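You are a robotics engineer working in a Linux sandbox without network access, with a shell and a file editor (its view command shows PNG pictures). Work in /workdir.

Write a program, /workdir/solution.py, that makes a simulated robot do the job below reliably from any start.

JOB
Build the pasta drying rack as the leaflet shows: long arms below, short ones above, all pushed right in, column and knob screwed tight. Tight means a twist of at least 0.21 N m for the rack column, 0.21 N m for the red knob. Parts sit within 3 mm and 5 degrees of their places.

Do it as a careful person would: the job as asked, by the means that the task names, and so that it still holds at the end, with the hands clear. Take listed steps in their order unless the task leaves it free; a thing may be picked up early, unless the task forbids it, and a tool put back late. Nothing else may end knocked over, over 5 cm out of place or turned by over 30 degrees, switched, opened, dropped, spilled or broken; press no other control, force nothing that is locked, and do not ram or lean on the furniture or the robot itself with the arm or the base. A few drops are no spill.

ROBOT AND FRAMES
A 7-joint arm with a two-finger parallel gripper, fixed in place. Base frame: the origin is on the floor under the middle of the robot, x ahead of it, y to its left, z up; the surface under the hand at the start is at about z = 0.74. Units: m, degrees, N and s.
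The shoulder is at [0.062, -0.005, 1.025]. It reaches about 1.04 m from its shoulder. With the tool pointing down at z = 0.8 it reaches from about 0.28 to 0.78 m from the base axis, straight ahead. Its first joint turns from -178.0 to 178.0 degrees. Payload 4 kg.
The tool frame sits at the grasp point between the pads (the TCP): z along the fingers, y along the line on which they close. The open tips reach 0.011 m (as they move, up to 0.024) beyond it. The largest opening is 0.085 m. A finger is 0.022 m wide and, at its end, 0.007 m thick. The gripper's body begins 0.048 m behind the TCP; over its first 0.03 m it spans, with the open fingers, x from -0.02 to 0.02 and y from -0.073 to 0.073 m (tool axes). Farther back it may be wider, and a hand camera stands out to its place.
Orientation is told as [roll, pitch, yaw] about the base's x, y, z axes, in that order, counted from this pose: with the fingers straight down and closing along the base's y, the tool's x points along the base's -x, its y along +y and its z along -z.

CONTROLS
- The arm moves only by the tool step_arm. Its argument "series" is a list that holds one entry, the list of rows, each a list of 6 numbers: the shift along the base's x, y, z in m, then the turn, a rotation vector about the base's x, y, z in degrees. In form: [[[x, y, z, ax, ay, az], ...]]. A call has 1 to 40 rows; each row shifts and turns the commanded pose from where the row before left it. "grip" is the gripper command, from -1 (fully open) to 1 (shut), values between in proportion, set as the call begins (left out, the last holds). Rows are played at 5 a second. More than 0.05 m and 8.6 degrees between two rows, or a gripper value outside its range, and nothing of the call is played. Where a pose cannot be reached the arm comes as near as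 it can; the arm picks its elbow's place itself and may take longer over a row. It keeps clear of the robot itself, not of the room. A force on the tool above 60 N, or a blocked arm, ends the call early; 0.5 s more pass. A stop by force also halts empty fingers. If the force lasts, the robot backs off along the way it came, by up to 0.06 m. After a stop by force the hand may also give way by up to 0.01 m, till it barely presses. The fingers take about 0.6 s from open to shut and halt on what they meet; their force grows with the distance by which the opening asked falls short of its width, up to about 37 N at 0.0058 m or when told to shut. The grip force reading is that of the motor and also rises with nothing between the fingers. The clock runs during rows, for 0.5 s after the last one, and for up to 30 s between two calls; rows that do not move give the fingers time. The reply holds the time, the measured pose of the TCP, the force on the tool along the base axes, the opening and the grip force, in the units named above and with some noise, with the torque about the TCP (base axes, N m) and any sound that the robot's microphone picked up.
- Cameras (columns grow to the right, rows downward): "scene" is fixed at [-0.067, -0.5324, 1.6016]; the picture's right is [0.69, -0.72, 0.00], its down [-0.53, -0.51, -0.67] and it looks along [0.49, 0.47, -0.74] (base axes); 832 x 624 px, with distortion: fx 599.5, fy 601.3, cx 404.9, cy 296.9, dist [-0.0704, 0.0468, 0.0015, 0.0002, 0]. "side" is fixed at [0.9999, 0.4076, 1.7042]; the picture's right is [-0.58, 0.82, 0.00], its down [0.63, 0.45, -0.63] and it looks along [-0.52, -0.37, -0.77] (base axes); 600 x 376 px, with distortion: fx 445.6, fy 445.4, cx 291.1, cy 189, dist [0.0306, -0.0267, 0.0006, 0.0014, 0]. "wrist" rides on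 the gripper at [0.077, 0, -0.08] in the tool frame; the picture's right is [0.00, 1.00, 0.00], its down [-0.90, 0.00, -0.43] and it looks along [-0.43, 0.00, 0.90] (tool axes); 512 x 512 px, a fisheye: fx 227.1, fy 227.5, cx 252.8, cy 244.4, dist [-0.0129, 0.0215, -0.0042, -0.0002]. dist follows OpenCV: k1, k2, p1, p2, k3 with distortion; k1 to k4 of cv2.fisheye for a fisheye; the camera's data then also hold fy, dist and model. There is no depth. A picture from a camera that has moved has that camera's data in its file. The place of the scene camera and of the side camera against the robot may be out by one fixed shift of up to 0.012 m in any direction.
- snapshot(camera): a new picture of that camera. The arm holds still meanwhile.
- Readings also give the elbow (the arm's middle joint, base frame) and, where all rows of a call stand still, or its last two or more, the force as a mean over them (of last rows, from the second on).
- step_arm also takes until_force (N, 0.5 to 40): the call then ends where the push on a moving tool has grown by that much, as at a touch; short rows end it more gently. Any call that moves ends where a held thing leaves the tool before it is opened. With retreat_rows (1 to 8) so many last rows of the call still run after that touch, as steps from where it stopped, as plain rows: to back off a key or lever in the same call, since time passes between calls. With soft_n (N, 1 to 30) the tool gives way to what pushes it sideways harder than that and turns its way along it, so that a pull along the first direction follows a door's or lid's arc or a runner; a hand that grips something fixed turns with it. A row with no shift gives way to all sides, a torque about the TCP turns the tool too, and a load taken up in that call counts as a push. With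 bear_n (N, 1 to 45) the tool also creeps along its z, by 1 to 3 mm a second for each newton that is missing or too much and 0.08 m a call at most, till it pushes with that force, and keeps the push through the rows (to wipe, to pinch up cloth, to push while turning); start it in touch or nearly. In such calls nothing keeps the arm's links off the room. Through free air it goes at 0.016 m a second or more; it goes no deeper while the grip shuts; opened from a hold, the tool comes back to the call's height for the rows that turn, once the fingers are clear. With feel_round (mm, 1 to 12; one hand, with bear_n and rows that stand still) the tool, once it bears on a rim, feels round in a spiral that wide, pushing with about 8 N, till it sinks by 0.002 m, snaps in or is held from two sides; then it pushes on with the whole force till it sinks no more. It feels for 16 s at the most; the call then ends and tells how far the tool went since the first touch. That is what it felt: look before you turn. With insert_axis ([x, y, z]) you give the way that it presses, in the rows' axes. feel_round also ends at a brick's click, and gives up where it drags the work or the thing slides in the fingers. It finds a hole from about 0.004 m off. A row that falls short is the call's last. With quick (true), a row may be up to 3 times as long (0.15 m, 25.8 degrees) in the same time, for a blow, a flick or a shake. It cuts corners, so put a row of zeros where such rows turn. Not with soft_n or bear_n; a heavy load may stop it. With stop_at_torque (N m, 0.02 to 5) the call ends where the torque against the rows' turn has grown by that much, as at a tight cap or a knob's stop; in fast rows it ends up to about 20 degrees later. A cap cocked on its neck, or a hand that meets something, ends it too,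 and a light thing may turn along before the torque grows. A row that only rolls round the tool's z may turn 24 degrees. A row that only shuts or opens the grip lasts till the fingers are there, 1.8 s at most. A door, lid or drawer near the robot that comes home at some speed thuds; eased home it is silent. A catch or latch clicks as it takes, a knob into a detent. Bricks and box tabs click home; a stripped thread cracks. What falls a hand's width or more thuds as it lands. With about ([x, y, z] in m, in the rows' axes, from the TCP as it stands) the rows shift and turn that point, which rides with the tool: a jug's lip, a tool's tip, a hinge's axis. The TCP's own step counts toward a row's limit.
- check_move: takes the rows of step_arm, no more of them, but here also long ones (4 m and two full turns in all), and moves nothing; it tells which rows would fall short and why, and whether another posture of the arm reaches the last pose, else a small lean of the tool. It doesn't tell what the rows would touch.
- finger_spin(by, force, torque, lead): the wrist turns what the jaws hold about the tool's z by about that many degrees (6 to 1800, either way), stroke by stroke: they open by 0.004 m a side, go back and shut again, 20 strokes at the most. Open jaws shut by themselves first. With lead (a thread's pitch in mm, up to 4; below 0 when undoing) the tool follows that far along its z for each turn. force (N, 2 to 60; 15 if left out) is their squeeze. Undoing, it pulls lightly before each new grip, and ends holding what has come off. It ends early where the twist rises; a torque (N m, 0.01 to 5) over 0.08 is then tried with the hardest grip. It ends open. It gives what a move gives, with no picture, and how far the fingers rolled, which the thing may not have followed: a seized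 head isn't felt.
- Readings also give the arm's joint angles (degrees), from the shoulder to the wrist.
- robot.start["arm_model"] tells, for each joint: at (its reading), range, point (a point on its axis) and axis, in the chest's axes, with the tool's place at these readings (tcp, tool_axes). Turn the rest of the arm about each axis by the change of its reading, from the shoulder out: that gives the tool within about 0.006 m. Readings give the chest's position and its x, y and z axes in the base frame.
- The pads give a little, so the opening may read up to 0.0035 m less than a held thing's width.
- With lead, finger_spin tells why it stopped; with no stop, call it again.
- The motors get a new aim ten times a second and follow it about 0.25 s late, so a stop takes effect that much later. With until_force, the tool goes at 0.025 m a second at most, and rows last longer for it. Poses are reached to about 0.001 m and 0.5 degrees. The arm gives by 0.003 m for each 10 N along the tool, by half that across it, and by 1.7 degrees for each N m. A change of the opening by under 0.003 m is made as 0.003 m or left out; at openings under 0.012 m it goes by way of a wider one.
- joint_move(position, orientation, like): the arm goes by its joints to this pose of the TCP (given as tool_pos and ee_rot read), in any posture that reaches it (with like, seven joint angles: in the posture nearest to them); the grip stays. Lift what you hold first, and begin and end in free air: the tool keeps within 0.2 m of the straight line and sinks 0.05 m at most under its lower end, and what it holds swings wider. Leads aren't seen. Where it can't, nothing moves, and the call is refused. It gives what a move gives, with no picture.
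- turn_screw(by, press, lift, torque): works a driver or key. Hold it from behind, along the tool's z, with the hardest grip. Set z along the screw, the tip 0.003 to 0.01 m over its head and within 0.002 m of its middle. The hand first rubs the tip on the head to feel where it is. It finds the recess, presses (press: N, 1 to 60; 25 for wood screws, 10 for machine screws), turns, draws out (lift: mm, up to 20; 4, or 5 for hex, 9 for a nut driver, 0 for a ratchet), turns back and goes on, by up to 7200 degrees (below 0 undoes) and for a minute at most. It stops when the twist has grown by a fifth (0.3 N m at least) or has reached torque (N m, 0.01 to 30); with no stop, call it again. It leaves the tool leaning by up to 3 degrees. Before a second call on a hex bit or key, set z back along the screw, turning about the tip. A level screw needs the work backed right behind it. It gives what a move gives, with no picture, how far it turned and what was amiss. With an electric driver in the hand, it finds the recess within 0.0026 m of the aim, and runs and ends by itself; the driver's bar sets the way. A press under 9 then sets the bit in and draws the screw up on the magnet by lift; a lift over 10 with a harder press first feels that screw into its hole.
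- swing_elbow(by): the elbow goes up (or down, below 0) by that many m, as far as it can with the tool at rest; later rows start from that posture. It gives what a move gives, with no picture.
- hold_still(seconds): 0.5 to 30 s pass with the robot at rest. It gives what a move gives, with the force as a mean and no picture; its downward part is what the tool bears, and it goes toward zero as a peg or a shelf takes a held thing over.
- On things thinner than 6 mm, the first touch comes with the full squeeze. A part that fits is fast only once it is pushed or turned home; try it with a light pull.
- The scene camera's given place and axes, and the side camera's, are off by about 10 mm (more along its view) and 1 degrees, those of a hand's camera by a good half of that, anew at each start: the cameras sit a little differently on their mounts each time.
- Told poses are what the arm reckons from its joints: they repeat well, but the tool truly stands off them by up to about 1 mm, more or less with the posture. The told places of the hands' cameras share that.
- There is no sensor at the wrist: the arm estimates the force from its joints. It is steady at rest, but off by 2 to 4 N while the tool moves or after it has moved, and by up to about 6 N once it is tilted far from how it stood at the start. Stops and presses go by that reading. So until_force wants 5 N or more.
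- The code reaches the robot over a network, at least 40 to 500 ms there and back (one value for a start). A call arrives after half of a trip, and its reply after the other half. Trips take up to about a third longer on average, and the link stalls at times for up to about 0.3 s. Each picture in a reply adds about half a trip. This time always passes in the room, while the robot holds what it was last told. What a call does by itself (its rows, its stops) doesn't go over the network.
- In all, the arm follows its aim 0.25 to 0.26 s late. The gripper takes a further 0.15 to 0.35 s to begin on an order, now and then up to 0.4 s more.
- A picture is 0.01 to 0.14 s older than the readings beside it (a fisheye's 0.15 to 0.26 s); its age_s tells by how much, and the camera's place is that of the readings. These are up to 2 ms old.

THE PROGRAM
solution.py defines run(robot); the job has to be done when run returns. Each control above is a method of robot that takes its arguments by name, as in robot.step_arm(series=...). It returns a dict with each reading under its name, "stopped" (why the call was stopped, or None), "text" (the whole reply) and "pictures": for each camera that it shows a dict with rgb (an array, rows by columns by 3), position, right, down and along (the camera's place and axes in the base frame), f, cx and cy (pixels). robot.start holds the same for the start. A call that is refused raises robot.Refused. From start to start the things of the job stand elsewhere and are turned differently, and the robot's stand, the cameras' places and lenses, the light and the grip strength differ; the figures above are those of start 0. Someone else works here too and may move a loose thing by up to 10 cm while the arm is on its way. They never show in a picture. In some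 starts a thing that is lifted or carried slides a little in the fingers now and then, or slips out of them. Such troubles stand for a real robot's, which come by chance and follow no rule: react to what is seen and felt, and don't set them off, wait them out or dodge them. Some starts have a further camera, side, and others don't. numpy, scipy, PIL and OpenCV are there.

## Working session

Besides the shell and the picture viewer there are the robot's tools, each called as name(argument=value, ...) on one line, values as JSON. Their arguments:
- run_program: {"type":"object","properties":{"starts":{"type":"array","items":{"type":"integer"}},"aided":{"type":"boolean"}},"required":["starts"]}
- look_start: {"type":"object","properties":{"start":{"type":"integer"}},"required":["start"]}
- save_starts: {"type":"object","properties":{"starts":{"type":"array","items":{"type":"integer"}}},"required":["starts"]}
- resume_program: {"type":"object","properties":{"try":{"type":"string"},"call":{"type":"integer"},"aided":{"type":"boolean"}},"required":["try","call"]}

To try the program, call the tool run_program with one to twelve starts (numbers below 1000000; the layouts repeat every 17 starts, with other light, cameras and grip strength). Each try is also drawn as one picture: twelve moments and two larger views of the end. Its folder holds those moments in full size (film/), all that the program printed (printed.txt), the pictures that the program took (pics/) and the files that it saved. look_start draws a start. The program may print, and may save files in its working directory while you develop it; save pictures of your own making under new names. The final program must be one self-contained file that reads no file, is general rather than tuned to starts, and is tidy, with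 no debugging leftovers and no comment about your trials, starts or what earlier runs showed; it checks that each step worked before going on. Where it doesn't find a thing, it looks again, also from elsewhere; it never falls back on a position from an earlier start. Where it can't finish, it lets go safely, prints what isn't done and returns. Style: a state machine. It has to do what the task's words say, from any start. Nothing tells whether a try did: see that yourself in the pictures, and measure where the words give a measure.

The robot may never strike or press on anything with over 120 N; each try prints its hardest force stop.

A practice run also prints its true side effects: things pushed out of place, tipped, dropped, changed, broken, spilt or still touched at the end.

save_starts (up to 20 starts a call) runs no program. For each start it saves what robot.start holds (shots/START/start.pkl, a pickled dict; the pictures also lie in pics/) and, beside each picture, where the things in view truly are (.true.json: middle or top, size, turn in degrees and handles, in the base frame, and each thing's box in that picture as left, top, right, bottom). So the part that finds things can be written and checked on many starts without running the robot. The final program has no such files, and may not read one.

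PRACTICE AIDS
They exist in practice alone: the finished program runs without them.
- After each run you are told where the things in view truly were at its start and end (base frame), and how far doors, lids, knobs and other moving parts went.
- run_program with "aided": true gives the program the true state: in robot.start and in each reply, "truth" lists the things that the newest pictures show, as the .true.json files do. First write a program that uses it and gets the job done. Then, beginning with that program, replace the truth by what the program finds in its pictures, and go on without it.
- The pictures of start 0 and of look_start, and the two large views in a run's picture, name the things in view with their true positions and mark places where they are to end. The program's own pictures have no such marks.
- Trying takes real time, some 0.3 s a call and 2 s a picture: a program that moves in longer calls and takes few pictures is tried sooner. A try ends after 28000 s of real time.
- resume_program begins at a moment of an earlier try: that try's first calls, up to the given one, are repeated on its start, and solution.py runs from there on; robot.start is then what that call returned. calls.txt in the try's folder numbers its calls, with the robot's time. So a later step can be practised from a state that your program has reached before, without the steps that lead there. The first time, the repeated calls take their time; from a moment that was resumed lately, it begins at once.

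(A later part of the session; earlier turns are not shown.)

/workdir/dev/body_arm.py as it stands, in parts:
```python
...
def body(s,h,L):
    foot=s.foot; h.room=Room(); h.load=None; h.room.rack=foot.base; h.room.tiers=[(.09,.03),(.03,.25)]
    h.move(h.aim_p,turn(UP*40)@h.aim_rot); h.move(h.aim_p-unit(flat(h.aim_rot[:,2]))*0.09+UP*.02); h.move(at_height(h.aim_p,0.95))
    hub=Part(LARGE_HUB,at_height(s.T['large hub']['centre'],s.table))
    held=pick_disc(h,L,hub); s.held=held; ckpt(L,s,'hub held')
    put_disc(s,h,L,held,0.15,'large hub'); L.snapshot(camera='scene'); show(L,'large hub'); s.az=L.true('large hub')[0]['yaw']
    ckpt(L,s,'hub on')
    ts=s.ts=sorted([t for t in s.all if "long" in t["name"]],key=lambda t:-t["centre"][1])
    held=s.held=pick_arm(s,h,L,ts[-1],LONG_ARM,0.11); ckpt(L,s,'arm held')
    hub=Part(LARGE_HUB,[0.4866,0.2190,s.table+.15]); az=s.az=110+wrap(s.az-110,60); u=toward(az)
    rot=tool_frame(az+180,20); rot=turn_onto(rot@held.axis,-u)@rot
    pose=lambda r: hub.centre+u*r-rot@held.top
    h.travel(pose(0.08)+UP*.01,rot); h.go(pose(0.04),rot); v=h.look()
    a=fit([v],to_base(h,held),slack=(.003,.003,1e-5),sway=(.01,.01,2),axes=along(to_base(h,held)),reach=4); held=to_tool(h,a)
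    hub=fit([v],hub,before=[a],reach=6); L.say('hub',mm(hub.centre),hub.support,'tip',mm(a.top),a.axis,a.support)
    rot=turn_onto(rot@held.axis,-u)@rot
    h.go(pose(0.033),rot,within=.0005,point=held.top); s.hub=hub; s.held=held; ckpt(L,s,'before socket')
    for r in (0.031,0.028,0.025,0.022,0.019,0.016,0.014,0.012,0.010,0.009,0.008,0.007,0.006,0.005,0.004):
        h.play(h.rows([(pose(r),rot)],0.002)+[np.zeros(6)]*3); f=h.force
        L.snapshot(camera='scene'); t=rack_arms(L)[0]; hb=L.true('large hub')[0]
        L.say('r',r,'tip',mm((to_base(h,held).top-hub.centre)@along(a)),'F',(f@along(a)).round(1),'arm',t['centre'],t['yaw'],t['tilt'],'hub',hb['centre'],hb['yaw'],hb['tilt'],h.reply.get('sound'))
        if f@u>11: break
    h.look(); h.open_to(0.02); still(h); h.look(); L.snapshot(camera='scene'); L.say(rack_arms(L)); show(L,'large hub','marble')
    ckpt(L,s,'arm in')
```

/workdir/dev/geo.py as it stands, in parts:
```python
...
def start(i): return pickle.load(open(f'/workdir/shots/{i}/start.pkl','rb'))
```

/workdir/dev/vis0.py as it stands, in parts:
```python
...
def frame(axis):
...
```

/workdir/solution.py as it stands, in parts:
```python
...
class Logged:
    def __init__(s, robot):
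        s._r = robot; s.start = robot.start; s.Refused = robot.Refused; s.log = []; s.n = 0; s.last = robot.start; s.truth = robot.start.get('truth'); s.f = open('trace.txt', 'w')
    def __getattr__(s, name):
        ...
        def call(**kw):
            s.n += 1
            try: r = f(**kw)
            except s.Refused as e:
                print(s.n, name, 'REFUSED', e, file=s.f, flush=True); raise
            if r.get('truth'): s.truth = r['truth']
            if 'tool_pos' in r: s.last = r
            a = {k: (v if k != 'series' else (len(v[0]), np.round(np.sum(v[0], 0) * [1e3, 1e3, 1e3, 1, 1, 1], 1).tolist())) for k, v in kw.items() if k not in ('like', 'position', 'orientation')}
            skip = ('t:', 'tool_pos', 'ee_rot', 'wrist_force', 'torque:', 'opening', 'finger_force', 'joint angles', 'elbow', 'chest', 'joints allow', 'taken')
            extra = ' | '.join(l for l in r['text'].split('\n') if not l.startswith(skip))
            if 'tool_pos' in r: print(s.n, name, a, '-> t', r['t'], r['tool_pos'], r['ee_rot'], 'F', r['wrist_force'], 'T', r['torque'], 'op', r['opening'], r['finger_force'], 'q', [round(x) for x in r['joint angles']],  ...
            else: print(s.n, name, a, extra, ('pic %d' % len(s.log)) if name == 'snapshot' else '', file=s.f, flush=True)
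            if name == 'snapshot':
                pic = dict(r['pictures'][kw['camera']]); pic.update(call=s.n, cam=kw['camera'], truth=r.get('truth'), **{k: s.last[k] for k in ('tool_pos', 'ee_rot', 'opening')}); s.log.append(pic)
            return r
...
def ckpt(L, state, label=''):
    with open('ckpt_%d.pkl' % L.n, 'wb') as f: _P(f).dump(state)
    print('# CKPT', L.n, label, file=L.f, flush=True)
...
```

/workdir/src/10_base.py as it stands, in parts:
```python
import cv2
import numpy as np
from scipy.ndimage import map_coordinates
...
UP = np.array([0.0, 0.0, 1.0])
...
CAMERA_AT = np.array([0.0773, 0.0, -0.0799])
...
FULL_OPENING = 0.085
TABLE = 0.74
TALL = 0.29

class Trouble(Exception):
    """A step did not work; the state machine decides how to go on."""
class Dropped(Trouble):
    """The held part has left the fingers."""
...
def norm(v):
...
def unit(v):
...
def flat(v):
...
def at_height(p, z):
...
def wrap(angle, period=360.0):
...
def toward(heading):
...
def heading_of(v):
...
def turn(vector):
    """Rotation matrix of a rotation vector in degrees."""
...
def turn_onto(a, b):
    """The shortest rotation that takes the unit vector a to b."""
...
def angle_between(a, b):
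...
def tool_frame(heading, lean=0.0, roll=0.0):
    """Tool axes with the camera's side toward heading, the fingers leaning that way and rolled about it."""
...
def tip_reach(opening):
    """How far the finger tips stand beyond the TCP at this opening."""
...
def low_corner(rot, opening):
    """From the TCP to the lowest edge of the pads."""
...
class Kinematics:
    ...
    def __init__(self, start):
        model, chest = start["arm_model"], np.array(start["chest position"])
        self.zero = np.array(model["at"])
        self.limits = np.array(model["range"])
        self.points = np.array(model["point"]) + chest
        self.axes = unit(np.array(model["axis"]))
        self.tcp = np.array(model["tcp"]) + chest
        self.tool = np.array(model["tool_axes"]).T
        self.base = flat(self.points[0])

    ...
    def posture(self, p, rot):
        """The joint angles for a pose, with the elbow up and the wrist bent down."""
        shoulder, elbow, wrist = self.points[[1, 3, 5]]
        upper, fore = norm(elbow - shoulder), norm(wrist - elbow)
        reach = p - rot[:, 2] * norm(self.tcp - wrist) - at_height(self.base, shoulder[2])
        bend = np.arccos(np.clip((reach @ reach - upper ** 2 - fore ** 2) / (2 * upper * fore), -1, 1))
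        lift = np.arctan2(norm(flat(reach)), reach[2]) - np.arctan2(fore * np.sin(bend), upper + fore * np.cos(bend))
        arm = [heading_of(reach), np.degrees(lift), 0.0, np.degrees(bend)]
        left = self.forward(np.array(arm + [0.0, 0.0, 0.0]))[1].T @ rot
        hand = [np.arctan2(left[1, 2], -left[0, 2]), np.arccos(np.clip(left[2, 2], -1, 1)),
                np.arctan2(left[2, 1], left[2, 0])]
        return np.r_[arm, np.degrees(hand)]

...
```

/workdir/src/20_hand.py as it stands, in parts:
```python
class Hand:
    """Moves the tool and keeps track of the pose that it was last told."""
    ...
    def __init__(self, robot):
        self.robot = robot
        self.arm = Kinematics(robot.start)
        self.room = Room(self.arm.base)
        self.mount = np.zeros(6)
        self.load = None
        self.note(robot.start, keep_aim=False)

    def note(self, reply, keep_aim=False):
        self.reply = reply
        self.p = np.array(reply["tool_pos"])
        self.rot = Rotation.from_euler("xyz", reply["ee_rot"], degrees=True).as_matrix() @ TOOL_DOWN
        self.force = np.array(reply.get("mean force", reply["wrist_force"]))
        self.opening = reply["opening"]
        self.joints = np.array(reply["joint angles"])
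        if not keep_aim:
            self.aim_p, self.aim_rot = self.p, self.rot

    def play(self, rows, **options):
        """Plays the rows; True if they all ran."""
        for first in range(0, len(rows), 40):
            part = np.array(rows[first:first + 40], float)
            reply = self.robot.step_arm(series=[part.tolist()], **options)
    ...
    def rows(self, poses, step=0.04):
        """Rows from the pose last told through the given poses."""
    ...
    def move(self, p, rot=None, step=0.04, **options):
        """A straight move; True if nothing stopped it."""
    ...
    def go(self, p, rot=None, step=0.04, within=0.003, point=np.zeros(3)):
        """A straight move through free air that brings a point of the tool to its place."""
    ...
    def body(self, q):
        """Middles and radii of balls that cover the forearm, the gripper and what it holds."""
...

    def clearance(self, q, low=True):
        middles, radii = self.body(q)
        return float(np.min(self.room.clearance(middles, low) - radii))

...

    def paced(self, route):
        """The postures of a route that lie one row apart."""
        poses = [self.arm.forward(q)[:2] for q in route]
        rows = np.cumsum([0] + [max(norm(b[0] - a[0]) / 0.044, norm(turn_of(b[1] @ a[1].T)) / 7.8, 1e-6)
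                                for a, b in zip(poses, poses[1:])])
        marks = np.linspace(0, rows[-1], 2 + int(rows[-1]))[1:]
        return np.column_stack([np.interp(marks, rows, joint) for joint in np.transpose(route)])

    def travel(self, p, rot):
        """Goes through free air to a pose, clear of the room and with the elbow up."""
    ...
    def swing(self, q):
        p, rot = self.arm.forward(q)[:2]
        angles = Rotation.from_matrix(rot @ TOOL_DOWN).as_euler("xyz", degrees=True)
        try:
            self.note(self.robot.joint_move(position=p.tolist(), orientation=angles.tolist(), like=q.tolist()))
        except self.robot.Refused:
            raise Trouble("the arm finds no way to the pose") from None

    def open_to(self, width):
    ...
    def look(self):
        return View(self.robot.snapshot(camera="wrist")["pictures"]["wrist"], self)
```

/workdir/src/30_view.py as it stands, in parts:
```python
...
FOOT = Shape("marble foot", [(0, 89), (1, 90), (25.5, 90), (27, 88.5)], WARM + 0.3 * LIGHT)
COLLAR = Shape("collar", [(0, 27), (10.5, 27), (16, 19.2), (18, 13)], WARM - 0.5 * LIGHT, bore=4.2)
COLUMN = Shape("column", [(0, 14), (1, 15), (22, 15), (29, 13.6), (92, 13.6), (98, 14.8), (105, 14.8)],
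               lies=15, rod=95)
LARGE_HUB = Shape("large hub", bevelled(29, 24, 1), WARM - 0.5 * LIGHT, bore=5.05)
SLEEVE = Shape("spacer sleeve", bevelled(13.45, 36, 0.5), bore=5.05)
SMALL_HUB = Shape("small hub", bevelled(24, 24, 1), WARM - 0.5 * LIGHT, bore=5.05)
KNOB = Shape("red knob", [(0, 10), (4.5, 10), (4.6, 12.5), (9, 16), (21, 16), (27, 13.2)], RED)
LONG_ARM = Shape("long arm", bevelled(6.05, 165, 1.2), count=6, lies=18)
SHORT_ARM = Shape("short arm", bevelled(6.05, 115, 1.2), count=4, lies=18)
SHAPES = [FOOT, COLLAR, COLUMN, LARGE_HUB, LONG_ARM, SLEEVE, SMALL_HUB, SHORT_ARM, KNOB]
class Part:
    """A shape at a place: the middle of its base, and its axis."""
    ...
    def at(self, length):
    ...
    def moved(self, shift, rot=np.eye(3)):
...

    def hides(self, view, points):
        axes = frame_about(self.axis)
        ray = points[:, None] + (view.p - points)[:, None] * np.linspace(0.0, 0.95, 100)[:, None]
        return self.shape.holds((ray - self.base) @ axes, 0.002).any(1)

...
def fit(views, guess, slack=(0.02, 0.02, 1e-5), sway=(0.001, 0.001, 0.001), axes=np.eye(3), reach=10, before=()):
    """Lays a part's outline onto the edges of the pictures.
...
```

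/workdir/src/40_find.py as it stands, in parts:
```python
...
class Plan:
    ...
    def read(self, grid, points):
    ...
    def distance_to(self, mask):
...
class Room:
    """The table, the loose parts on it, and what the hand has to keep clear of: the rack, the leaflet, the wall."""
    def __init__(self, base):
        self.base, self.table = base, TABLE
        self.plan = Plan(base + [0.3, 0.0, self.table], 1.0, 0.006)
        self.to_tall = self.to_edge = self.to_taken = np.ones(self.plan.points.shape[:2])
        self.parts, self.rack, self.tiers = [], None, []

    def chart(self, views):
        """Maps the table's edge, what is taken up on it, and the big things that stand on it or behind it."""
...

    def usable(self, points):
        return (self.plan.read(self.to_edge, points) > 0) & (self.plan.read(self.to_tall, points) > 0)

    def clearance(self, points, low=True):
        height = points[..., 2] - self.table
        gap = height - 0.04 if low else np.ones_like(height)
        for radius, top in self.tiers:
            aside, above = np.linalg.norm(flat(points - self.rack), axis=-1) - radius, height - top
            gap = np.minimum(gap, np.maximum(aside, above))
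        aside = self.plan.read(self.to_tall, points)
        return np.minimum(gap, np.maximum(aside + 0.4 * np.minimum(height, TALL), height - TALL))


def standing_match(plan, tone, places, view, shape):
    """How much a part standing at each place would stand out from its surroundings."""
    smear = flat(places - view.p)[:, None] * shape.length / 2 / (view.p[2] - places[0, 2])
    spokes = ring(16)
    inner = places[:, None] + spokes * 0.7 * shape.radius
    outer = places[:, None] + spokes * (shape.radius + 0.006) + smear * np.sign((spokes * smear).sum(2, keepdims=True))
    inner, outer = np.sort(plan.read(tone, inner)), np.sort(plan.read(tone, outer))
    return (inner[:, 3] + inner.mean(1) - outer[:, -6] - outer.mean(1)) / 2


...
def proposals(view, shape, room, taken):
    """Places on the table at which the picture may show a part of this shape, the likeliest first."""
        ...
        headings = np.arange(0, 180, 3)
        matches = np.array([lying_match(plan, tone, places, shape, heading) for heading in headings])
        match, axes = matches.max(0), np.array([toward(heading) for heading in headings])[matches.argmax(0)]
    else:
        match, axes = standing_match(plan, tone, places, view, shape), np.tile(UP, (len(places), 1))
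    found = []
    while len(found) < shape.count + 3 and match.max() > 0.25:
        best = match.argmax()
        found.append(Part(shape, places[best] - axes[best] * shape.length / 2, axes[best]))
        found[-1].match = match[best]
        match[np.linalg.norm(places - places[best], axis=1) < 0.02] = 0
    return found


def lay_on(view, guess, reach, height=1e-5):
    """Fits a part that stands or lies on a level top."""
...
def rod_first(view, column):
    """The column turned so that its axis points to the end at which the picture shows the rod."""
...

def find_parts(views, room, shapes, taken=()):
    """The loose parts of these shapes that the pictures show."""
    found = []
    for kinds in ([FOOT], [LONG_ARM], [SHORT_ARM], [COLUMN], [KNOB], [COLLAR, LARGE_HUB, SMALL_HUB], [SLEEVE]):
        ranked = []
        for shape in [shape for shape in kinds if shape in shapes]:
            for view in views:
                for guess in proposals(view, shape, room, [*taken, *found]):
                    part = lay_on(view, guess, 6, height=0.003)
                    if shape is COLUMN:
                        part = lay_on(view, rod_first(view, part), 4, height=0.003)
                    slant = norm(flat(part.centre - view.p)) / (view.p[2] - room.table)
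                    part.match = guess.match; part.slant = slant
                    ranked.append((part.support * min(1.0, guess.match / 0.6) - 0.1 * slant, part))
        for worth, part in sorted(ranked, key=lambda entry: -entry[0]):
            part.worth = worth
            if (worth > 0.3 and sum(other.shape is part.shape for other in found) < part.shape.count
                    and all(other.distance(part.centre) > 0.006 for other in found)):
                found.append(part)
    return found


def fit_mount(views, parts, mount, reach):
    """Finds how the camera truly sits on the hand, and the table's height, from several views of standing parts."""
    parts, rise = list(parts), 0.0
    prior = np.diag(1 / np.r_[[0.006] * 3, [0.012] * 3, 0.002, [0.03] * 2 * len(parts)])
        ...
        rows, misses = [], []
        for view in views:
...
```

```bash
cd /workdir && python3 - <<'E'
s=open('src/30_view.py').read()
s=s.replace('''    def hides(self, view, points):''','''    def gap(self, points):
        """How far points lie from the cylinder that encloses the part."""
        along = (points - self.base) @ self.axis
        aside = np.linalg.norm(points - self.base - along[..., None] * self.axis, axis=-1)
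        return np.maximum(aside - self.shape.radius, np.maximum(-along, along - self.shape.extent))

    def hides(self, view, points):''')
open('src/30_view.py','w').write(s)

s=open('src/40_find.py').read()
s=s.replace("self.parts, self.rack, self.tiers = [], None, []","self.loose, self.rack = [], []")
a=s.index('    def clearance(self, points, low=True):'); b=s.index('def standing_match')
s=s[:a]+'''    def clearance(self, points, low):
        """How far points are from the tall things, from the rack and, with low, from the layer of loose parts."""
        height = points[..., 2] - self.table
        gap = np.maximum(self.plan.read(self.to_tall, points) + 0.4 * np.minimum(height, TALL), height - TALL)
        return np.min([gap, *([height - LOW] if low else []), *(part.gap(points) for part in self.rack)], axis=0)

    def space_round(self, part):
        """A map of the distance to whatever else than this part is on the table."""
        points = self.plan.points
        taken = (self.to_taken == 0) & (self.to_edge > 0) & (part.distance(points) > 0.015)
        for other in self.loose + self.rack[:1]:
            if other is not part:
                taken |= other.distance(points) < 0.002
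        return self.plan.distance_to(taken)


'''+s[b:]
a=s.index('def find_parts'); b=s.index('def fit_mount')
s=s[:a]+'''def find_parts(views, room, wanted, taken=()):
    """The loose parts that the pictures show; wanted lists a shape once for each part of it."""
    found, wanted = [], list(wanted)
    for kinds in ([FOOT], [LONG_ARM], [SHORT_ARM], [COLUMN], [KNOB], [COLLAR, LARGE_HUB, SMALL_HUB], [SLEEVE]):
        ranked = []
        for shape, view in product([shape for shape in kinds if shape in wanted], views):
            for guess, match in proposals(view, shape, room, [*taken, *found]):
                part = lay_on(view, guess, 6, height=0.003)
                if shape is COLUMN:
                    part = lay_on(view, rod_first(view, part), 4, height=0.003)
                slant = norm(flat(part.centre - view.p)) / (view.p[2] - room.table)
                ranked.append((part.support * min(1.0, match / 0.6) - 0.1 * slant, room.settled(part)))
        for worth, part in sorted(ranked, key=lambda entry: -entry[0]):
            if worth > 0.3 and part.shape in wanted and all(other.distance(part.centre) > 0.006 for other in found):
                found.append(part)
                wanted.remove(part.shape)
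    return found


'''+s[b:]
s=s.replace('''        found.append(Part(shape, places[best] - axes[best] * shape.length / 2, axes[best]))
        found[-1].match = match[best]
''','''        found.append((Part(shape, places[best] - axes[best] * shape.length / 2, axes[best]), match[best]))
''')
s=s.replace('''    def usable(self, points):''','''    def settled(self, part):
        """The part at the height at which it rests."""
        return part.moved(UP * (self.table + (part.shape.lies or 0.0) - part.base[2]))

    def usable(self, points):''')
open('src/40_find.py','w').write(s)

s=open('src/10_base.py').read()
s=s.replace("import cv2\n","from collections import Counter\nfrom itertools import product\n\nimport cv2\n",1)
s=s.replace("TALL = 0.29","LOW, TALL = 0.04, 0.29")
open('src/10_base.py','w').write(s)

s=open('src/20_hand.py').read()
s=s.replace('''        self.load = None
        self.note(robot.start, keep_aim=False)
''','''        self.load = self.source = None
        self.note(robot.start)

    @property
    def held(self):
        """The held part in the base frame."""
        return self.load.moved(self.p, self.rot)

    def hold(self, part):
        self.load = part.moved(-self.rot.T @ self.p, self.rot.T)
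''')
s=s.replace('''            self.aim_p, self.aim_rot = self.p, self.rot

    def play''','''            self.aim_p, self.aim_rot = self.p, self.rot
        if self.load and self.opening < 0.005:
            name, self.load = self.load.shape.name, None
            raise Dropped("the %s slipped out of the fingers" % name)

    def play''')
a=s.index('    def clearance(self, q, low=True):'); b=s.index('    def paced(self, route):')
s=s[:a]+'''    def gaps(self, q, low):
        middles, radii = self.body(q)
        return self.room.clearance(middles, low) - radii

    def ease(self, poses):
        """How well the arm takes these poses, in degrees of leeway; a lack of clearance counts against it."""
        postures = [self.arm.posture(*pose) for pose in poses]
        leeway = min(self.arm.leeway(q) for q in postures)
        lack = max(np.sum(np.maximum(0.025 - self.gaps(q, low=False), 0)) for q in postures)
        return min(leeway, 20 + 0.1 * leeway) - 500 * lack - 0.02 * abs(postures[0][6] - self.joints[6])

    def lead_out(self, p, rot, aside, height):
        """Two postures that lead from a pose: away from the rack by aside, then up to that height over the table."""
        if self.room.rack:
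            away = flat(p - self.room.rack[0].base)
            p = p + unit(away - 0.02 * flat(rot[:, 2])) * aside * (norm(away) < 0.35)
        outward, top = unit(flat(p - self.arm.base)), at_height(p, max(p[2], self.room.table + height))
        postures = [self.arm.posture(top + outward * d, rot) for d in (0, -0.04, 0.04, -0.08, -0.13, 0.1, -0.19, -0.26)]
        return self.arm.posture(p, rot), max(postures, key=lambda q: min(self.arm.leeway(q), 6))

    def route(self, p, rot):
        """Postures that lead to a pose: straight there if that is clear, or else round the rack and over the top."""
        first, last = self.arm.posture(self.aim_p, self.aim_rot), self.arm.posture(p, rot)
        first, routes = self.joints + wrap(first - self.joints), []
        for height, aside in product((0.0, 0.11, 0.18, 0.25, 0.32, 0.38, 0.44), (0.0, 0.06, 0.12)):
            leaving = [first + wrap(q - first) for q in self.lead_out(self.aim_p, self.aim_rot, aside, height)]
            corners = [first, *leaving, *self.lead_out(p, rot, aside, height)[::-1], last]
            route = [first] + [a + (b - a) * t for a, b in zip(corners, corners[1:])
                               for t in np.linspace(0, 1, 2 + int(np.abs(b - a).max() / 3))[1:]]
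            gaps = np.array([self.gaps(q, low=True) for q in route])
            gone = np.r_[0, np.cumsum(np.abs(np.diff(route, axis=0)).max(1))][:, None]
            wanted = np.minimum(0.028, np.minimum(gaps[0], gaps[-1]).clip(0.008) + np.zeros_like(gaps))
            wanted = np.minimum(wanted, np.minimum(gaps[0] + 0.001 * gone, gaps[-1] + 0.001 * (gone[-1] - gone)) - 0.004)
            routes.append((min(np.min(gaps - wanted), 0.002 * min(map(self.arm.leeway, corners[1:-1])), 0.0), route))
            if routes[-1][0] == 0:
                break
        return max(routes, key=lambda r: r[0])[1]

'''+s[b:]
open('src/20_hand.py','w').write(s)
E
cat > src/50_grip.py <<'E'


# ---------------------------------------------------------------- grips

class Grip:
    """A way to take a part: the tool's heading (for a lying part, against its axis), lean and roll.

    A lying part is taken at the given length from its base, where it has the given width.
    """

    def __init__(self, heading, lean, roll=0.0, length=None, width=None):
        self.heading, self.lean, self.roll, self.length, self.width = heading, lean, roll, length, width

    def span(self, part):
        return self.width or 2 * part.shape.radius

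    def opening(self, part):
        return min(self.span(part) + (0.010 if self.span(part) < 0.02 else 0.020), FULL_OPENING)

    def pose(self, part, table):
        if self.length is None:
            rot = tool_frame(self.heading, self.lean)
            return part.base + UP * 0.004 - low_corner(rot, self.span(part)), rot
        rot = tool_frame(heading_of(part.axis) + self.heading, self.lean, self.roll)
        hang = 0.011 * abs(rot[2, 0]) + (self.opening(part) / 2 + 0.007) * abs(rot[2, 1])
        depth = min((part.base[2] - table - 0.003 - hang) / -rot[2, 2], 0.007)
        return part.at(self.length) + rot[:, 2] * (depth - tip_reach(self.span(part))), rot

    def hover(self, part, table):
        p, rot = self.pose(part, table)
        return p + UP * 0.04, rot

    def fingers(self, part, table):
        """The outer corners of the open fingers."""
        p, rot = self.pose(part, table)
        half, tip = self.opening(part) / 2, tip_reach(self.opening(part))
        steps = ((0.011, 0.008, 0.0), (0.014, 0.018, 0.02), (0.02, 0.033, 0.042))
        return p + np.array([(a * x, b * (half + y), tip - z) for x, y, z in steps
                             for a, b in product((-1, 0, 1), (-1, 1))]) @ rot.T


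STANDING_GRIPS = [Grip(heading, lean) for lean in (40, 50) for heading in range(0, 360, 10)]
ERECTING_GRIPS = [Grip(180, lean, roll, 0.06, 0.0275) for lean in (45, 32) for roll in (0, -12, 12)]
ROD_GRIPS = [Grip(heading, lean, roll, 0.122, 0.0095) for heading in (0, 180) for lean in (0, 20, 40)
             for roll in (0, -15, 15, -30, 30)]


def arm_grips(shape):
    """Grips with the camera toward either end; that end goes into the hub."""
    ahead = 0.1 if shape is LONG_ARM else 0.063
    return [Grip(heading, lean, roll, ahead if heading else shape.length - ahead)
            for heading in (0, 180) for lean in (20, 8) for roll in (0, -12, 12, -22, 22)]
E
cat > src/60_job.py <<'E'


# ---------------------------------------------------------------- the job

SEAT = {COLLAR: 0.027, COLUMN: 0.045, LARGE_HUB: 0.150, SLEEVE: 0.174, SMALL_HUB: 0.210, KNOB: 0.234}
STUD_TOP, ROD_TOP = 0.057, 0.245
SOCKET_DEPTH = 0.017
PITCH = 1.25


class Job:
    """The state machine: each state does one step, checks it and gives the next state."""

    def __init__(self, robot):
        self.hand = Hand(robot)
        self.room = self.hand.room
        self.rounds = 0

    @property
    def foot(self):
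        return self.room.rack[0]

    def on_rack(self, shape):
        return [part for part in self.room.rack if part.shape is shape]

    def missing(self, known=()):
        """The shapes of the parts that are neither on the rack nor among the known ones."""
        left = Counter({shape: shape.count for shape in SHAPES})
        return list((left - Counter(part.shape for part in [*self.room.rack, *known])).elements())

    def seated(self, shape):
        return Part(shape, self.foot.base + UP * SEAT[shape])

    # ------------------------------------------------------------ looking

    def look_over_table(self):
        """Pictures from above the whole table, from other places each time."""
        hand, room = self.hand, self.room
        radius, lean, offset = ((0.46, 25, 0), (0.56, 20, 13), (0.36, 15, -13))[self.rounds % 3]
        self.rounds += 1
        bearings = np.array([70, 43, 16, -11, -38]) + offset
        hand.open_to(FULL_OPENING)
        views = []
        for bearing in bearings if hand.arm.bearing(hand.p) > 16 else bearings[::-1]:
            hand.travel(room.base + toward(bearing) * radius + UP * (room.table + 0.34), tool_frame(bearing, lean))
            views.append(hand.look())
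        return views

    def look_at(self, place, distance):
        def pose(heading, lean):
            rot = tool_frame(heading, lean)
            return place - rot[:, 2] * distance - rot @ CAMERA_AT, rot
        best = max(product(range(0, 360, 20), (0, 15, 30)), key=lambda way: self.hand.ease([pose(*way)]) - 0.2 * way[1])
        self.hand.travel(*pose(*best))
        return self.hand.look()

    def look_again(self, place):
        """Looks down on a place where things may have changed, and renews what is known of the parts round it."""
        self.hand.open_to(FULL_OPENING)
        view = self.look_at(at_height(place, self.room.table), 0.33)
        kept = [part for part in self.room.loose if norm(flat(part.centre - place)) > 0.16]
        self.room.loose = kept + find_parts([view], self.room, self.missing(kept), kept + self.room.rack[:1])
        say("look again", mm(place), [(p.shape.name, mm(p.centre)) for p in self.room.loose[len(kept):]])  # DEV

    def locate(self, shape):
        """The loose part of this shape that is nearest to the rack; it is searched for if none is known."""
        for _ in range(4):
            known = [part for part in self.room.loose if part.shape is shape]
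            if known:
                return min(known, key=lambda part: norm(flat(part.centre - self.foot.base)))
            self.room.loose = find_parts(self.look_over_table(), self.room, self.missing(), self.room.rack[:1])
        raise Trouble("the %s is nowhere to be seen" % shape.name)

    def sight_foot(self, view):
        """Measures where the foot stands and shifts the known rack with it; False if it stands well elsewhere."""
        before = [self.hand.held] if self.hand.load else []
        seen = fit([view], self.foot, reach=10, before=before)
        say(" foot", mm(seen.base - self.foot.base), round(seen.support, 2))  # DEV
        if seen.support < 0.4:
            found = find_parts([view], self.room, [FOOT])
            if not found:
                found = find_parts([self.look_at(self.foot.base, 0.48)], self.room, [FOOT])
            if not found:
                raise Trouble("the foot is not in sight")
            seen = found[0]
        shift = flat(seen.base - self.foot.base)
        self.room.rack = [part.moved(shift) for part in self.room.rack]
        return seen.support >= 0.4 and norm(shift) < 0.008

    def view_of_rack(self, pose):
        """A picture from a pose that depends on where the rack stands."""
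        for _ in range(3):
            self.hand.travel(*pose())
            view = self.hand.look()
            if self.sight_foot(view):
                return view
        raise Trouble("the foot's place is unclear")

    # ------------------------------------------------------------ taking and leaving

    def rate(self, part, grip, space):
        """How good a grip is: the arm's ease, less what the fingers lack of free space."""
        table, fingers = self.room.table, grip.fingers(part, self.room.table)
        free = np.min(np.maximum(self.room.plan.read(space, fingers), fingers[:, 2] - table - LOW))
        cramped = 0.0 if part.shape.count > 1 else 1500 * max(0.015 - free, 0.0)
        return self.hand.ease([grip.pose(part, table), grip.hover(part, table)]) - cramped

    def best_grip(self, part, grips):
        """The best of these grips and its rating; the first in the list is the usual way to lean."""
        space = self.room.space_round(part)
        return max(((grip, self.rate(part, grip, space) - 0.4 * abs(grip.lean - grips[0].lean) - 0.4 * abs(grip.roll))
                    for grip in grips), key=lambda entry: entry[1])

    def take(self, part, grip):
        """Looks at a loose part from close by, grips it and lifts it."""
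        hand, table = self.hand, self.room.table
        say("take", part.shape.name, mm(part.centre), vars(grip))  # DEV
        hand.open_to(grip.opening(part))
        hand.travel(*grip.hover(part, table))
        view = hand.look()
        seen = lay_on(view, part, 16)
        say(" seen", mm(seen.centre - part.centre), round(seen.support, 2))  # DEV
        if seen.support < 0.4:
            self.look_again(part.centre)
            raise Trouble("the %s is not where it was seen" % part.shape.name)
        p, rot = grip.pose(seen, table)
        self.room.loose.remove(part)
        hand.source = p, rot
        hand.go(p + UP * 0.03, rot, within=0.001)
        hand.move(p, step=0.01, until_force=12)
        if hand.p[2] > p[2] + 0.003:
            raise Trouble("the fingers met something beside the %s" % part.shape.name)
        hand.open_to(0.0)
        say(" gripped", hand.opening, mm(hand.p - p), hand.force)  # DEV
        if abs(hand.opening - grip.span(part)) > 0.004:
            raise Trouble("the fingers did not close on the %s" % part.shape.name)
        hand.hold(seen)
        hand.load.base[1], hand.load.axis = 0.0, unit(hand.load.axis * [1, 0, 1])
        hand.go(hand.aim_p + UP * 0.04, step=0.02)

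    def release(self, room=0.016):
        load, self.hand.load = self.hand.load, None
        self.hand.open_to(self.hand.opening + room)
        return load.moved(self.hand.p, self.hand.rot)

    def put_down(self, p, rot):
        """Sets the held part down on the table, with the tool at this pose."""
        hand = self.hand
        hand.travel(p + UP * 0.05, rot)
        hand.move(p - UP * 0.001, step=0.01, until_force=6)
        part = self.release(0.01)
        hand.go(hand.aim_p + UP * 0.05)
        self.room.loose.append(self.room.settled(part))
        self.look_again(part.centre)

    def measure_load(self, view):
        """Fits the held part anew: it may have slid or tilted between the pads."""
        hand, was = self.hand, self.hand.held
        seen = fit([view], was, (0.004, 0.0003, 0.004), (0.2, 1.0, 0.001), hand.rot, reach=10)
        say(" in hand", mm((seen.base - was.base)), mm(seen.top - was.top), round(seen.support, 2))  # DEV
        hand.hold(seen)

    def upright(self, heading, place):
        """The pose of the tool that stands the held part upright on a place."""
        load = self.hand.load
        rot = tool_frame(heading, 0)
        rot = turn_onto(rot @ load.axis, UP) @ rot
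        return place - rot @ load.base, rot

    # ------------------------------------------------------------ the states

    def survey(self):
        """Maps the table, finds the parts and learns how the camera sits on the hand."""
        hand, room = self.hand, self.room
        room.rack = []
        views = self.look_over_table()
        room.chart(views)
        standing = [part for part in find_parts(views, room, SHAPES) if not part.shape.lies]
        if len(standing) < 4:
            raise Trouble("too few of the parts are in sight")
        hand.mount, standing = fit_mount(views, standing, hand.mount, 6)
        room.table = standing[0].base[2]
        room.rack = [part for part in standing if part.shape is FOOT]
        mark = max((part for part in standing if part.shape in (COLLAR, LARGE_HUB, SMALL_HUB)),
                   key=lambda part: min(hand.ease([pose]) for pose in self.poses_round(part)))
        near = []
        for pose in self.poses_round(mark):
            hand.travel(*pose)
            near.append(hand.look())
        mount, fitted = fit_mount(views + near, standing, hand.mount, 16)
        mark = fitted[standing.index(mark)]
        say("mount", mm(mount[:3]), np.degrees(mount[3:]).round(2), "table", mm(mark.base), [round(lay_on(view, mark, 2).support, 2) for view in near])  # DEV
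        if min(lay_on(view, mark, 2).support for view in near) < 0.45:
            raise Trouble("the %s did not stay in its place" % mark.shape.name)
        hand.mount, room.table, room.rack = mount, mark.base[2], []
        room.chart(views)
        parts = find_parts(views, room, self.missing())
        room.rack, room.loose = ([part for part in parts if (part.shape is FOOT) == foot] for foot in (True, False))
        say("found", len(parts), "missing", [shape.name for shape in self.missing(room.loose)])  # DEV
        if not room.rack:
            raise Trouble("the foot is not in sight")
        return self.collar

    def poses_round(self, part):
        """Poses from which the camera sees a part near by, from several sides and in several corners of its picture."""
        bearing, poses = self.hand.arm.bearing(part.base), []
        for heading, lean, distance, ray in ((100, 0, 0.25, (0, -10)), (100, 0, 0.14, (0, -25)), (30, 10, 0.14, (30, -20)),
                                             (-50, 40, 0.15, (0, -40)), (-100, 15, 0.16, (-30, -20))):
            rot = tool_frame(bearing + heading, lean)
            p = part.top - rot @ turn([*ray, 0]) @ UP * distance - rot @ CAMERA_AT
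            poses.append((at_height(p, max(p[2], self.room.table + 0.075)), rot))
        return poses

    def stack(self, shape, tip):
        """Takes a bored part and slides it over the stud or the rod, whose tip is that high, down to its seat."""
        hand = self.hand
        part = self.locate(shape)
        self.take(part, self.best_grip(part, STANDING_GRIPS)[0])
        ckpt(self, shape.name + " held")  # DEV

        def over(heading, height, back=0.0):
            return self.upright(heading, self.foot.base + UP * height - toward(heading) * back)
        back = 0.13 if shape is COLLAR else 0.09
        heading = max(range(0, 360, 15), key=lambda heading: hand.ease(
            [over(heading, tip + 0.04, back), over(heading, tip + 0.02), over(heading, SEAT[shape])]))
        view = self.view_of_rack(lambda: over(heading, tip + 0.04, back))
        self.measure_load(view)
        hand.go(*over(heading, tip + 0.025))
        hand.go(*over(heading, tip + 0.004), within=0.0005, point=hand.load.base)
        ckpt(self, shape.name + " over")  # DEV
        self.lower(SEAT[shape] + (0.004 if shape is KNOB else 0.0))
        self.release()
        self.room.rack.append(self.seated(shape))
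        hand.go(hand.aim_p - toward(heading) * 0.07 + UP * 0.02)
        view = hand.look()
        seen = fit([view], self.seated(shape), (0.001, 0.001, 0.01), reach=10)
        say(" seated", mm(seen.base - self.seated(shape).base), round(seen.support, 2))  # DEV

    def lower(self, seat):
        """Lowers the held part until its base is at that height, feeling for the way where it catches."""
        hand = self.hand
        for _ in range(4):
            left = hand.held.base[2] - self.room.table - seat
            hand.move(hand.aim_p - UP * (left + 0.002), step=0.005, until_force=9)
            left = hand.held.base[2] - self.room.table - seat
            say(" lowered", mm(hand.held.base - self.foot.base), hand.force)  # DEV
            if left > 0.002:
                hand.play(hand.STILL * 2, bear_n=12, feel_round=3, insert_axis=[0, 0, -1])
                left = hand.held.base[2] - self.room.table - seat
                say(" felt", mm(hand.held.base - self.foot.base), hand.force)  # DEV
            if left <= 0.002:
                return
        raise Trouble("the %s does not go down" % hand.load.shape.name)

    def collar(self):
        self.stack(COLLAR, STUD_TOP)
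        return self.stand_column

    def bring_column(self):
        """Lays the column where the hand can take it to stand it up."""
        hand, room = self.hand, self.room
        column = self.locate(COLUMN)
        grip, space = self.best_grip(column, ROD_GRIPS)[0], room.space_round(column)
        places = room.plan.points[::4, ::4].reshape(-1, 3)
        places = at_height(places.T, np.full(len(places), column.base[2])).T
        options = []
        for heading in range(0, 360, 15):
            spine = places[:, None] + np.outer(np.linspace(0, 0.2, 7), toward(heading))
            free = np.minimum(room.plan.read(space, spine), room.plan.read(room.to_edge, spine) - 0.03).min(1)
            options += [(norm(place + toward(heading) * 0.1 - column.at(0.1)) + 0.001 * angle_between(
                toward(heading), column.axis), Part(COLUMN, place, toward(heading))) for place in places[free > 0.045]]
        for _, laid in sorted(options, key=lambda option: option[0])[::3]:
            poses = [way(laid, room.table) for each in (grip, ERECTING_GRIPS[0]) for way in (each.pose, each.hover)]
            if hand.ease(poses) > 14:
                self.take(column, grip)
                self.put_down(*grip.pose(laid, room.table))
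                return self.stand_column
        raise Trouble("there is no free place for the column")

    def stand_column(self):
        """Takes the column by its wood, turns it upright and sets it on the stud."""
        hand = self.hand
        column = self.locate(COLUMN)
        grip, rating = self.best_grip(column, ERECTING_GRIPS)
        say("column grip", round(rating, 1))  # DEV
        if rating < 3:
            return self.bring_column
        self.take(column, grip)
        ckpt(self, "column held")  # DEV

        def over(heading, height):
            return self.upright(heading, self.foot.base + UP * height)
        heading = max(range(0, 360, 15), key=lambda heading: hand.ease([over(heading, 0.11), over(heading, 0.05)]))
        view = self.view_of_rack(lambda: over(heading, STUD_TOP + 0.05))
        self.measure_load(view)
        hand.go(*over(heading, STUD_TOP + 0.004), within=0.0005, point=hand.load.base)
        hand.look()  # DEV
        ckpt(self, "column over")  # DEV
        self.lower(0.051)
        self.release(0.03)
        self.room.rack.append(self.seated(COLUMN))
        hand.go(hand.aim_p + toward(heading) * 0.06 + UP * 0.02)
        seen = fit([hand.look()], self.seated(COLUMN).moved(UP * 0.005), (0.001, 0.001, 0.01), (3, 3, 0.001), reach=10)
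        say(" stands", mm(seen.base - self.foot.base), seen.axis, round(seen.support, 2))  # DEV
        return self.screw_column

    def spin(self, height, opening, **turning):
        """Grips the rack from above at that height and turns what is there with the wrist."""
        hand = self.hand
        p = self.foot.base + UP * height
        rot = max((tool_frame(heading) for heading in range(0, 360, 15)),
                  key=lambda rot: hand.ease([(p, rot), (p + UP * 0.07, rot)]) - 0.1 * abs(hand.arm.posture(p, rot)[6]))
        hand.open_to(opening)
        hand.travel(p + UP * 0.07, rot)
        hand.go(p, step=0.02, within=0.0007)
        hand.note(hand.robot.finger_spin(lead=PITCH, **turning))
        reply = hand.reply
        hand.open_to(opening)
        hand.go(hand.aim_p + UP * 0.07)
        return reply

    def screw_column(self):
        self.spin(0.225, 0.03, by=1800, force=30)
        return self.tighten_column

    def swing_round(self, pose, angle, axis):
        """Poses that carry a pose round an upright axis by that angle."""
        p, rot = pose
        steps = np.linspace(0, angle, 2 + int(abs(angle) / 5))[1:]
        return [(axis + turn(UP * step) @ (p - axis), turn(UP * step) @ rot) for step in steps]

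    def tighten_column(self):
        """Twists the column by its wood until it resists."""
        hand = self.hand

        def pose(heading, back=0.0):
            rot = tool_frame(heading, -45)
            return self.foot.base + UP * 0.115 - rot[:, 2] * 0.008 + toward(heading) * back, rot
        heading = max(range(0, 360, 15), key=lambda heading: hand.ease(
            [pose(heading, 0.07), pose(heading), pose(heading - 40)]))
        hand.open_to(0.05)
        view = self.view_of_rack(lambda: pose(heading, 0.07))
        seen = fit([view], self.seated(COLUMN), (0.001, 0.001, 0.01), reach=10)
        say(" column", mm(seen.base - self.foot.base), round(seen.support, 2))  # DEV
        ckpt(self, "before tightening")  # DEV
        for _ in range(2):
            hand.go(*pose(heading), within=0.001)
            hand.open_to(0.0)
            hand.play(hand.rows(self.swing_round(pose(heading), -40, self.foot.base)) + hand.STILL * 3)
            twist = hand.reply["torque"][2]
            hand.open_to(0.05)
            hand.play(hand.STILL * 2)
            say(" twist", twist, hand.reply["torque"][2])  # DEV
        hand.go(*pose(heading - 40, 0.07))
        return self.large_hub

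    def large_hub(self):
        self.stack(LARGE_HUB, ROD_TOP)
        return self.long_arm

    def plug(self, shape, hub_shape):
        """Takes an arm, pushes it into a free socket of the hub and turns the hub on by one socket."""
        hand, pitch = self.hand, 360 / shape.count
        arm = self.locate(shape)
        grip = self.best_grip(arm, arm_grips(shape))[0]
        self.take(arm, grip)
        if grip.heading:
            hand.load = Part(shape, hand.load.top, -hand.load.axis)
        ckpt(self, shape.name + " held")  # DEV
        bottom = hub_shape.radius - SOCKET_DEPTH

        def facing(azimuth, radius, centre, pitched=0.0):
            rot = tool_frame(azimuth + 180, 20)
            rot = turn_onto(rot @ hand.load.axis, -toward(azimuth)) @ rot
            return centre + toward(azimuth) * radius - rot @ hand.load.top, rot @ turn([0, pitched, 0])

        def sighting(azimuth):
            p, rot = facing(azimuth, 0.15, self.seated(hub_shape).centre, 22)
            return p - UP * 0.01, rot
        placed = self.on_rack(shape)
        if not placed:
            centre = self.seated(hub_shape).centre
            self.station = max(range(0, 360, 10), key=lambda azimuth: hand.ease(
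                [sighting(azimuth)] + [facing(azimuth + step, radius, centre) for radius in (bottom, 0.045)
                                       for step in (-pitch / 2, 0, pitch / 2, pitch)]))
        view = self.view_of_rack(lambda: sighting(self.station))
        hub = fit([view], self.seated(hub_shape), (0.003, 0.003, 0.001), reach=6, before=[hand.held] + placed)
        azimuth = self.station + wrap(true_yaw(hub_shape) - self.station, pitch)
        say(" hub", mm(hub.centre - self.seated(hub_shape).centre), round(hub.support, 2), "station", self.station, "azimuth", azimuth)  # DEV
        hand.go(*facing(azimuth, hub_shape.radius + 0.02, hub.centre))
        view = hand.look()
        seen = fit([view], hand.held, (0.004, 0.0003, 0.004), (0.001, 2.0, 0.2), hand.rot, reach=6)  # DEV
        say(" in hand", mm(seen.top - hand.held.top), round(seen.support, 2))  # DEV
        seen = fit([view], hub, (0.003, 0.003, 1e-5), reach=4, before=[hand.held] + placed)  # DEV
        say(" hub near", mm(seen.centre - hub.centre), round(seen.support, 2))  # DEV
        hand.go(*facing(azimuth, hub_shape.radius + 0.004, hub.centre), within=0.0005, point=hand.load.top)
        ckpt(self, "before socket")  # DEV
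        inward = -toward(azimuth)
        hand.move(hand.aim_p + inward * (SOCKET_DEPTH + 0.004), step=0.004, until_force=9)
        say(" in", mm(norm(flat(hand.held.top - hub.centre))), hand.force @ inward)  # DEV
        if norm(flat(hand.held.top - hub.centre)) > bottom + 0.008:
            hand.go(hand.aim_p - inward * 0.03)
            raise Trouble("the %s missed its socket" % shape.name)
        angle = self.station + pitch - azimuth + 2
        hand.play(hand.rows(self.swing_round(facing(azimuth, bottom, hub.centre), angle, hub.centre)) + hand.STILL)
        azimuth += angle
        hand.move(*facing(azimuth, bottom - 0.003, hub.centre), step=0.002)
        say(" pushed", mm(norm(flat(hand.held.top - hub.centre))), hand.force @ -toward(azimuth))  # DEV
        self.release(0.012)
        self.room.rack = [part for part in self.room.rack if part.shape is not shape]
        self.room.rack += [Part(shape, hub.centre + toward(azimuth + k * pitch) * bottom, toward(azimuth + k * pitch))
                           for k in range(len(placed) + 1)]
        hand.go(hand.aim_p + UP * 0.05 + toward(azimuth) * 0.06)
        view, home = hand.look(), self.on_rack(shape)[0]
        seen = fit([view], home, (0.004, 0.001, 0.002), (0.001, 3, 3), np.column_stack([home.axis, np.cross(UP, home.axis), UP]), reach=10, before=[hub])
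        say(" arm out by", mm((seen.top - home.top) @ home.axis), "droop", mm(seen.top[2] - home.top[2]), round(seen.support, 2))  # DEV

    def long_arm(self):
        self.plug(LONG_ARM, LARGE_HUB)
        return self.long_arm if LONG_ARM in self.missing() else self.sleeve

    def sleeve(self):
        self.stack(SLEEVE, ROD_TOP)
        return self.small_hub

    def small_hub(self):
        self.stack(SMALL_HUB, ROD_TOP)
        return self.short_arm

    def short_arm(self):
        self.plug(SHORT_ARM, SMALL_HUB)
        return self.short_arm if SHORT_ARM in self.missing() else self.knob

    def knob(self):
        self.stack(KNOB, ROD_TOP)
        return self.screw_knob

    def screw_knob(self):
        self.spin(0.262, 0.05, by=1800, force=30, torque=0.35)
        self.look_at(self.foot.base, 0.5)
        return None

    def run(self, state):
        while state:
            ckpt(self, "STATE " + state.__name__)  # DEV
            state = state()
E
cat > dev/tools2.py <<'E'


# ---- development only
import pickle as _pk, os as _os, json as _js, traceback as _tb
np.set_printoptions(precision=3, suppress=True, linewidth=160)
class Logged:
    def __init__(s, robot):
        s._r = robot; s.start = robot.start; s.Refused = robot.Refused; s.log = []; s.n = 0; s.last = robot.start; s.truth = robot.start.get('truth'); s.f = open('trace.txt', 'w'); s.notes = open('notes.txt', 'w'); s.job = None
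    def __getattr__(s, name):
        f = getattr(s._r, name)
        def call(**kw):
            s.n += 1
            try: r = f(**kw)
            except s.Refused as e:
                print(s.n, name, 'REFUSED', e, file=s.f, flush=True); raise
            if r.get('truth'): s.truth = r['truth']
            if 'tool_pos' in r: s.last = r
            a = {k: (v if k != 'series' else (len(v[0]), np.round(np.sum(v[0], 0) * [1e3, 1e3, 1e3, 1, 1, 1], 1).tolist())) for k, v in kw.items() if k not in ('like', 'position', 'orientation')}
            skip = ('t:', 'tool_pos', 'ee_rot', 'wrist_force', 'torque:', 'opening', 'finger_force', 'joint angles', 'elbow', 'chest', 'joints allow', 'taken', 'mean force')
            extra = ' | '.join(l for l in r['text'].split('\n') if not l.startswith(skip))
            if 'tool_pos' in r: print(s.n, name, a, '-> t', r['t'], r['tool_pos'], r['ee_rot'], 'F', r['wrist_force'], 'T', r['torque'], 'op', r['opening'], r['finger_force'], 'q', [round(x) for x in r['joint angles']], extra, file=s.f, flush=True)
            else: print(s.n, name, a, extra, ('pic %d' % len(s.log)) if name == 'snapshot' else '', file=s.f, flush=True)
            if name == 'snapshot':
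                pic = dict(r['pictures'][kw['camera']]); pic.update(call=s.n, cam=kw['camera'], truth=r.get('truth'), **{k: s.last[k] for k in ('tool_pos', 'ee_rot', 'opening')})
                if s.job:
                    h = s.job.hand; tup = lambda p: (SHAPES.index(p.shape), p.base.copy(), p.axis.copy())
                    pic.update(mount=h.mount.copy(), table=h.room.table, rack=[tup(p) for p in h.room.rack], loose=[tup(p) for p in h.room.loose], load=h.load and tup(h.held), where=[f.name for f in _tb.extract_stack()[-7:-2]])
                s.log.append(pic)
            return r
        return call
    def save(s): _pk.dump(s.log, open('log.pkl', 'wb'))
    def true(s, name): return [t for t in s.truth if name in t['name']]
L = None
def say(*a):
    print('#', *a, file=L.f, flush=True); print('[%d]' % L.n, *a, file=L.notes, flush=True)
def mm(v): return (np.array(v) * 1000).round(1).tolist()
def true_yaw(shape):
    L.snapshot(camera='scene'); t = L.true(shape.name)
    if not t: t = [x for p in L.log if p['truth'] for x in p['truth'] if x['name'] == shape.name][-1:]
    return t[0]['yaw']
class _P(_pk.Pickler):
    def persistent_id(s, o):
        if isinstance(o, type) and globals().get(o.__name__) is o: return 'c' + o.__name__
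        if isinstance(o, Shape): return 'c' + [k for k, v in globals().items() if v is o and k.isupper()][0]
        if isinstance(o, Logged): return 'r'
        if isinstance(o, View): return 'n'
        if isinstance(o, Plan): return 'p'
def ckpt(job, label=''):
    if label.startswith('STATE') or ALL_CKPT:
        with open('ckpt_%d.pkl' % L.n, 'wb') as f: _P(f).dump((label, job))
    say('CKPT', label, 't', L.last['t'])
def restore(name, call):
    class U(_pk.Unpickler):
        def persistent_load(s, k): return L if k == 'r' else None if k in 'np' else globals()[k[1:]]
    import glob
    L.n = call
    label, job = U(open(glob.glob('/workdir/runs/%s*/ckpt_%d.pkl' % (name, call))[0], 'rb')).load()
    job.room.plan = Room(job.room.base).plan
    return label, job
RESUME = None; ALL_CKPT = False; BODY = None
def run(robot):
    global L
    L = Logged(robot)
    try:
        if RESUME: label, job = restore(*RESUME)
        else: label, job = 'STATE survey', Job(L)
        L.job = job
        if BODY: BODY(job)
        else: job.run(getattr(job, label.split()[1]))
    except Exception: 
        say(_tb.format_exc()); print(_tb.format_exc()[-400:])
    finally: L.save(); print('t', L.last['t'], 'calls', L.n)
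E
cat > dev/mk.sh <<'E'
cd /workdir; cat src/[1-6]*.py dev/tools2.py > solution.py; echo "$1" >> solution.py; [ -n "$2" ] && cat $2 >> solution.py; python3 -m py_compile solution.py; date
E
sh dev/mk.sh ""; python3 -m pyflakes solution.py 2>&1 | head
```

```text
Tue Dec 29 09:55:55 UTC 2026
python3.13: No module named pyflakes
```

```bash
cd /workdir && sh dev/mk.sh "ALL_CKPT=True"
```

```text
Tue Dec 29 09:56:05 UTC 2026
```

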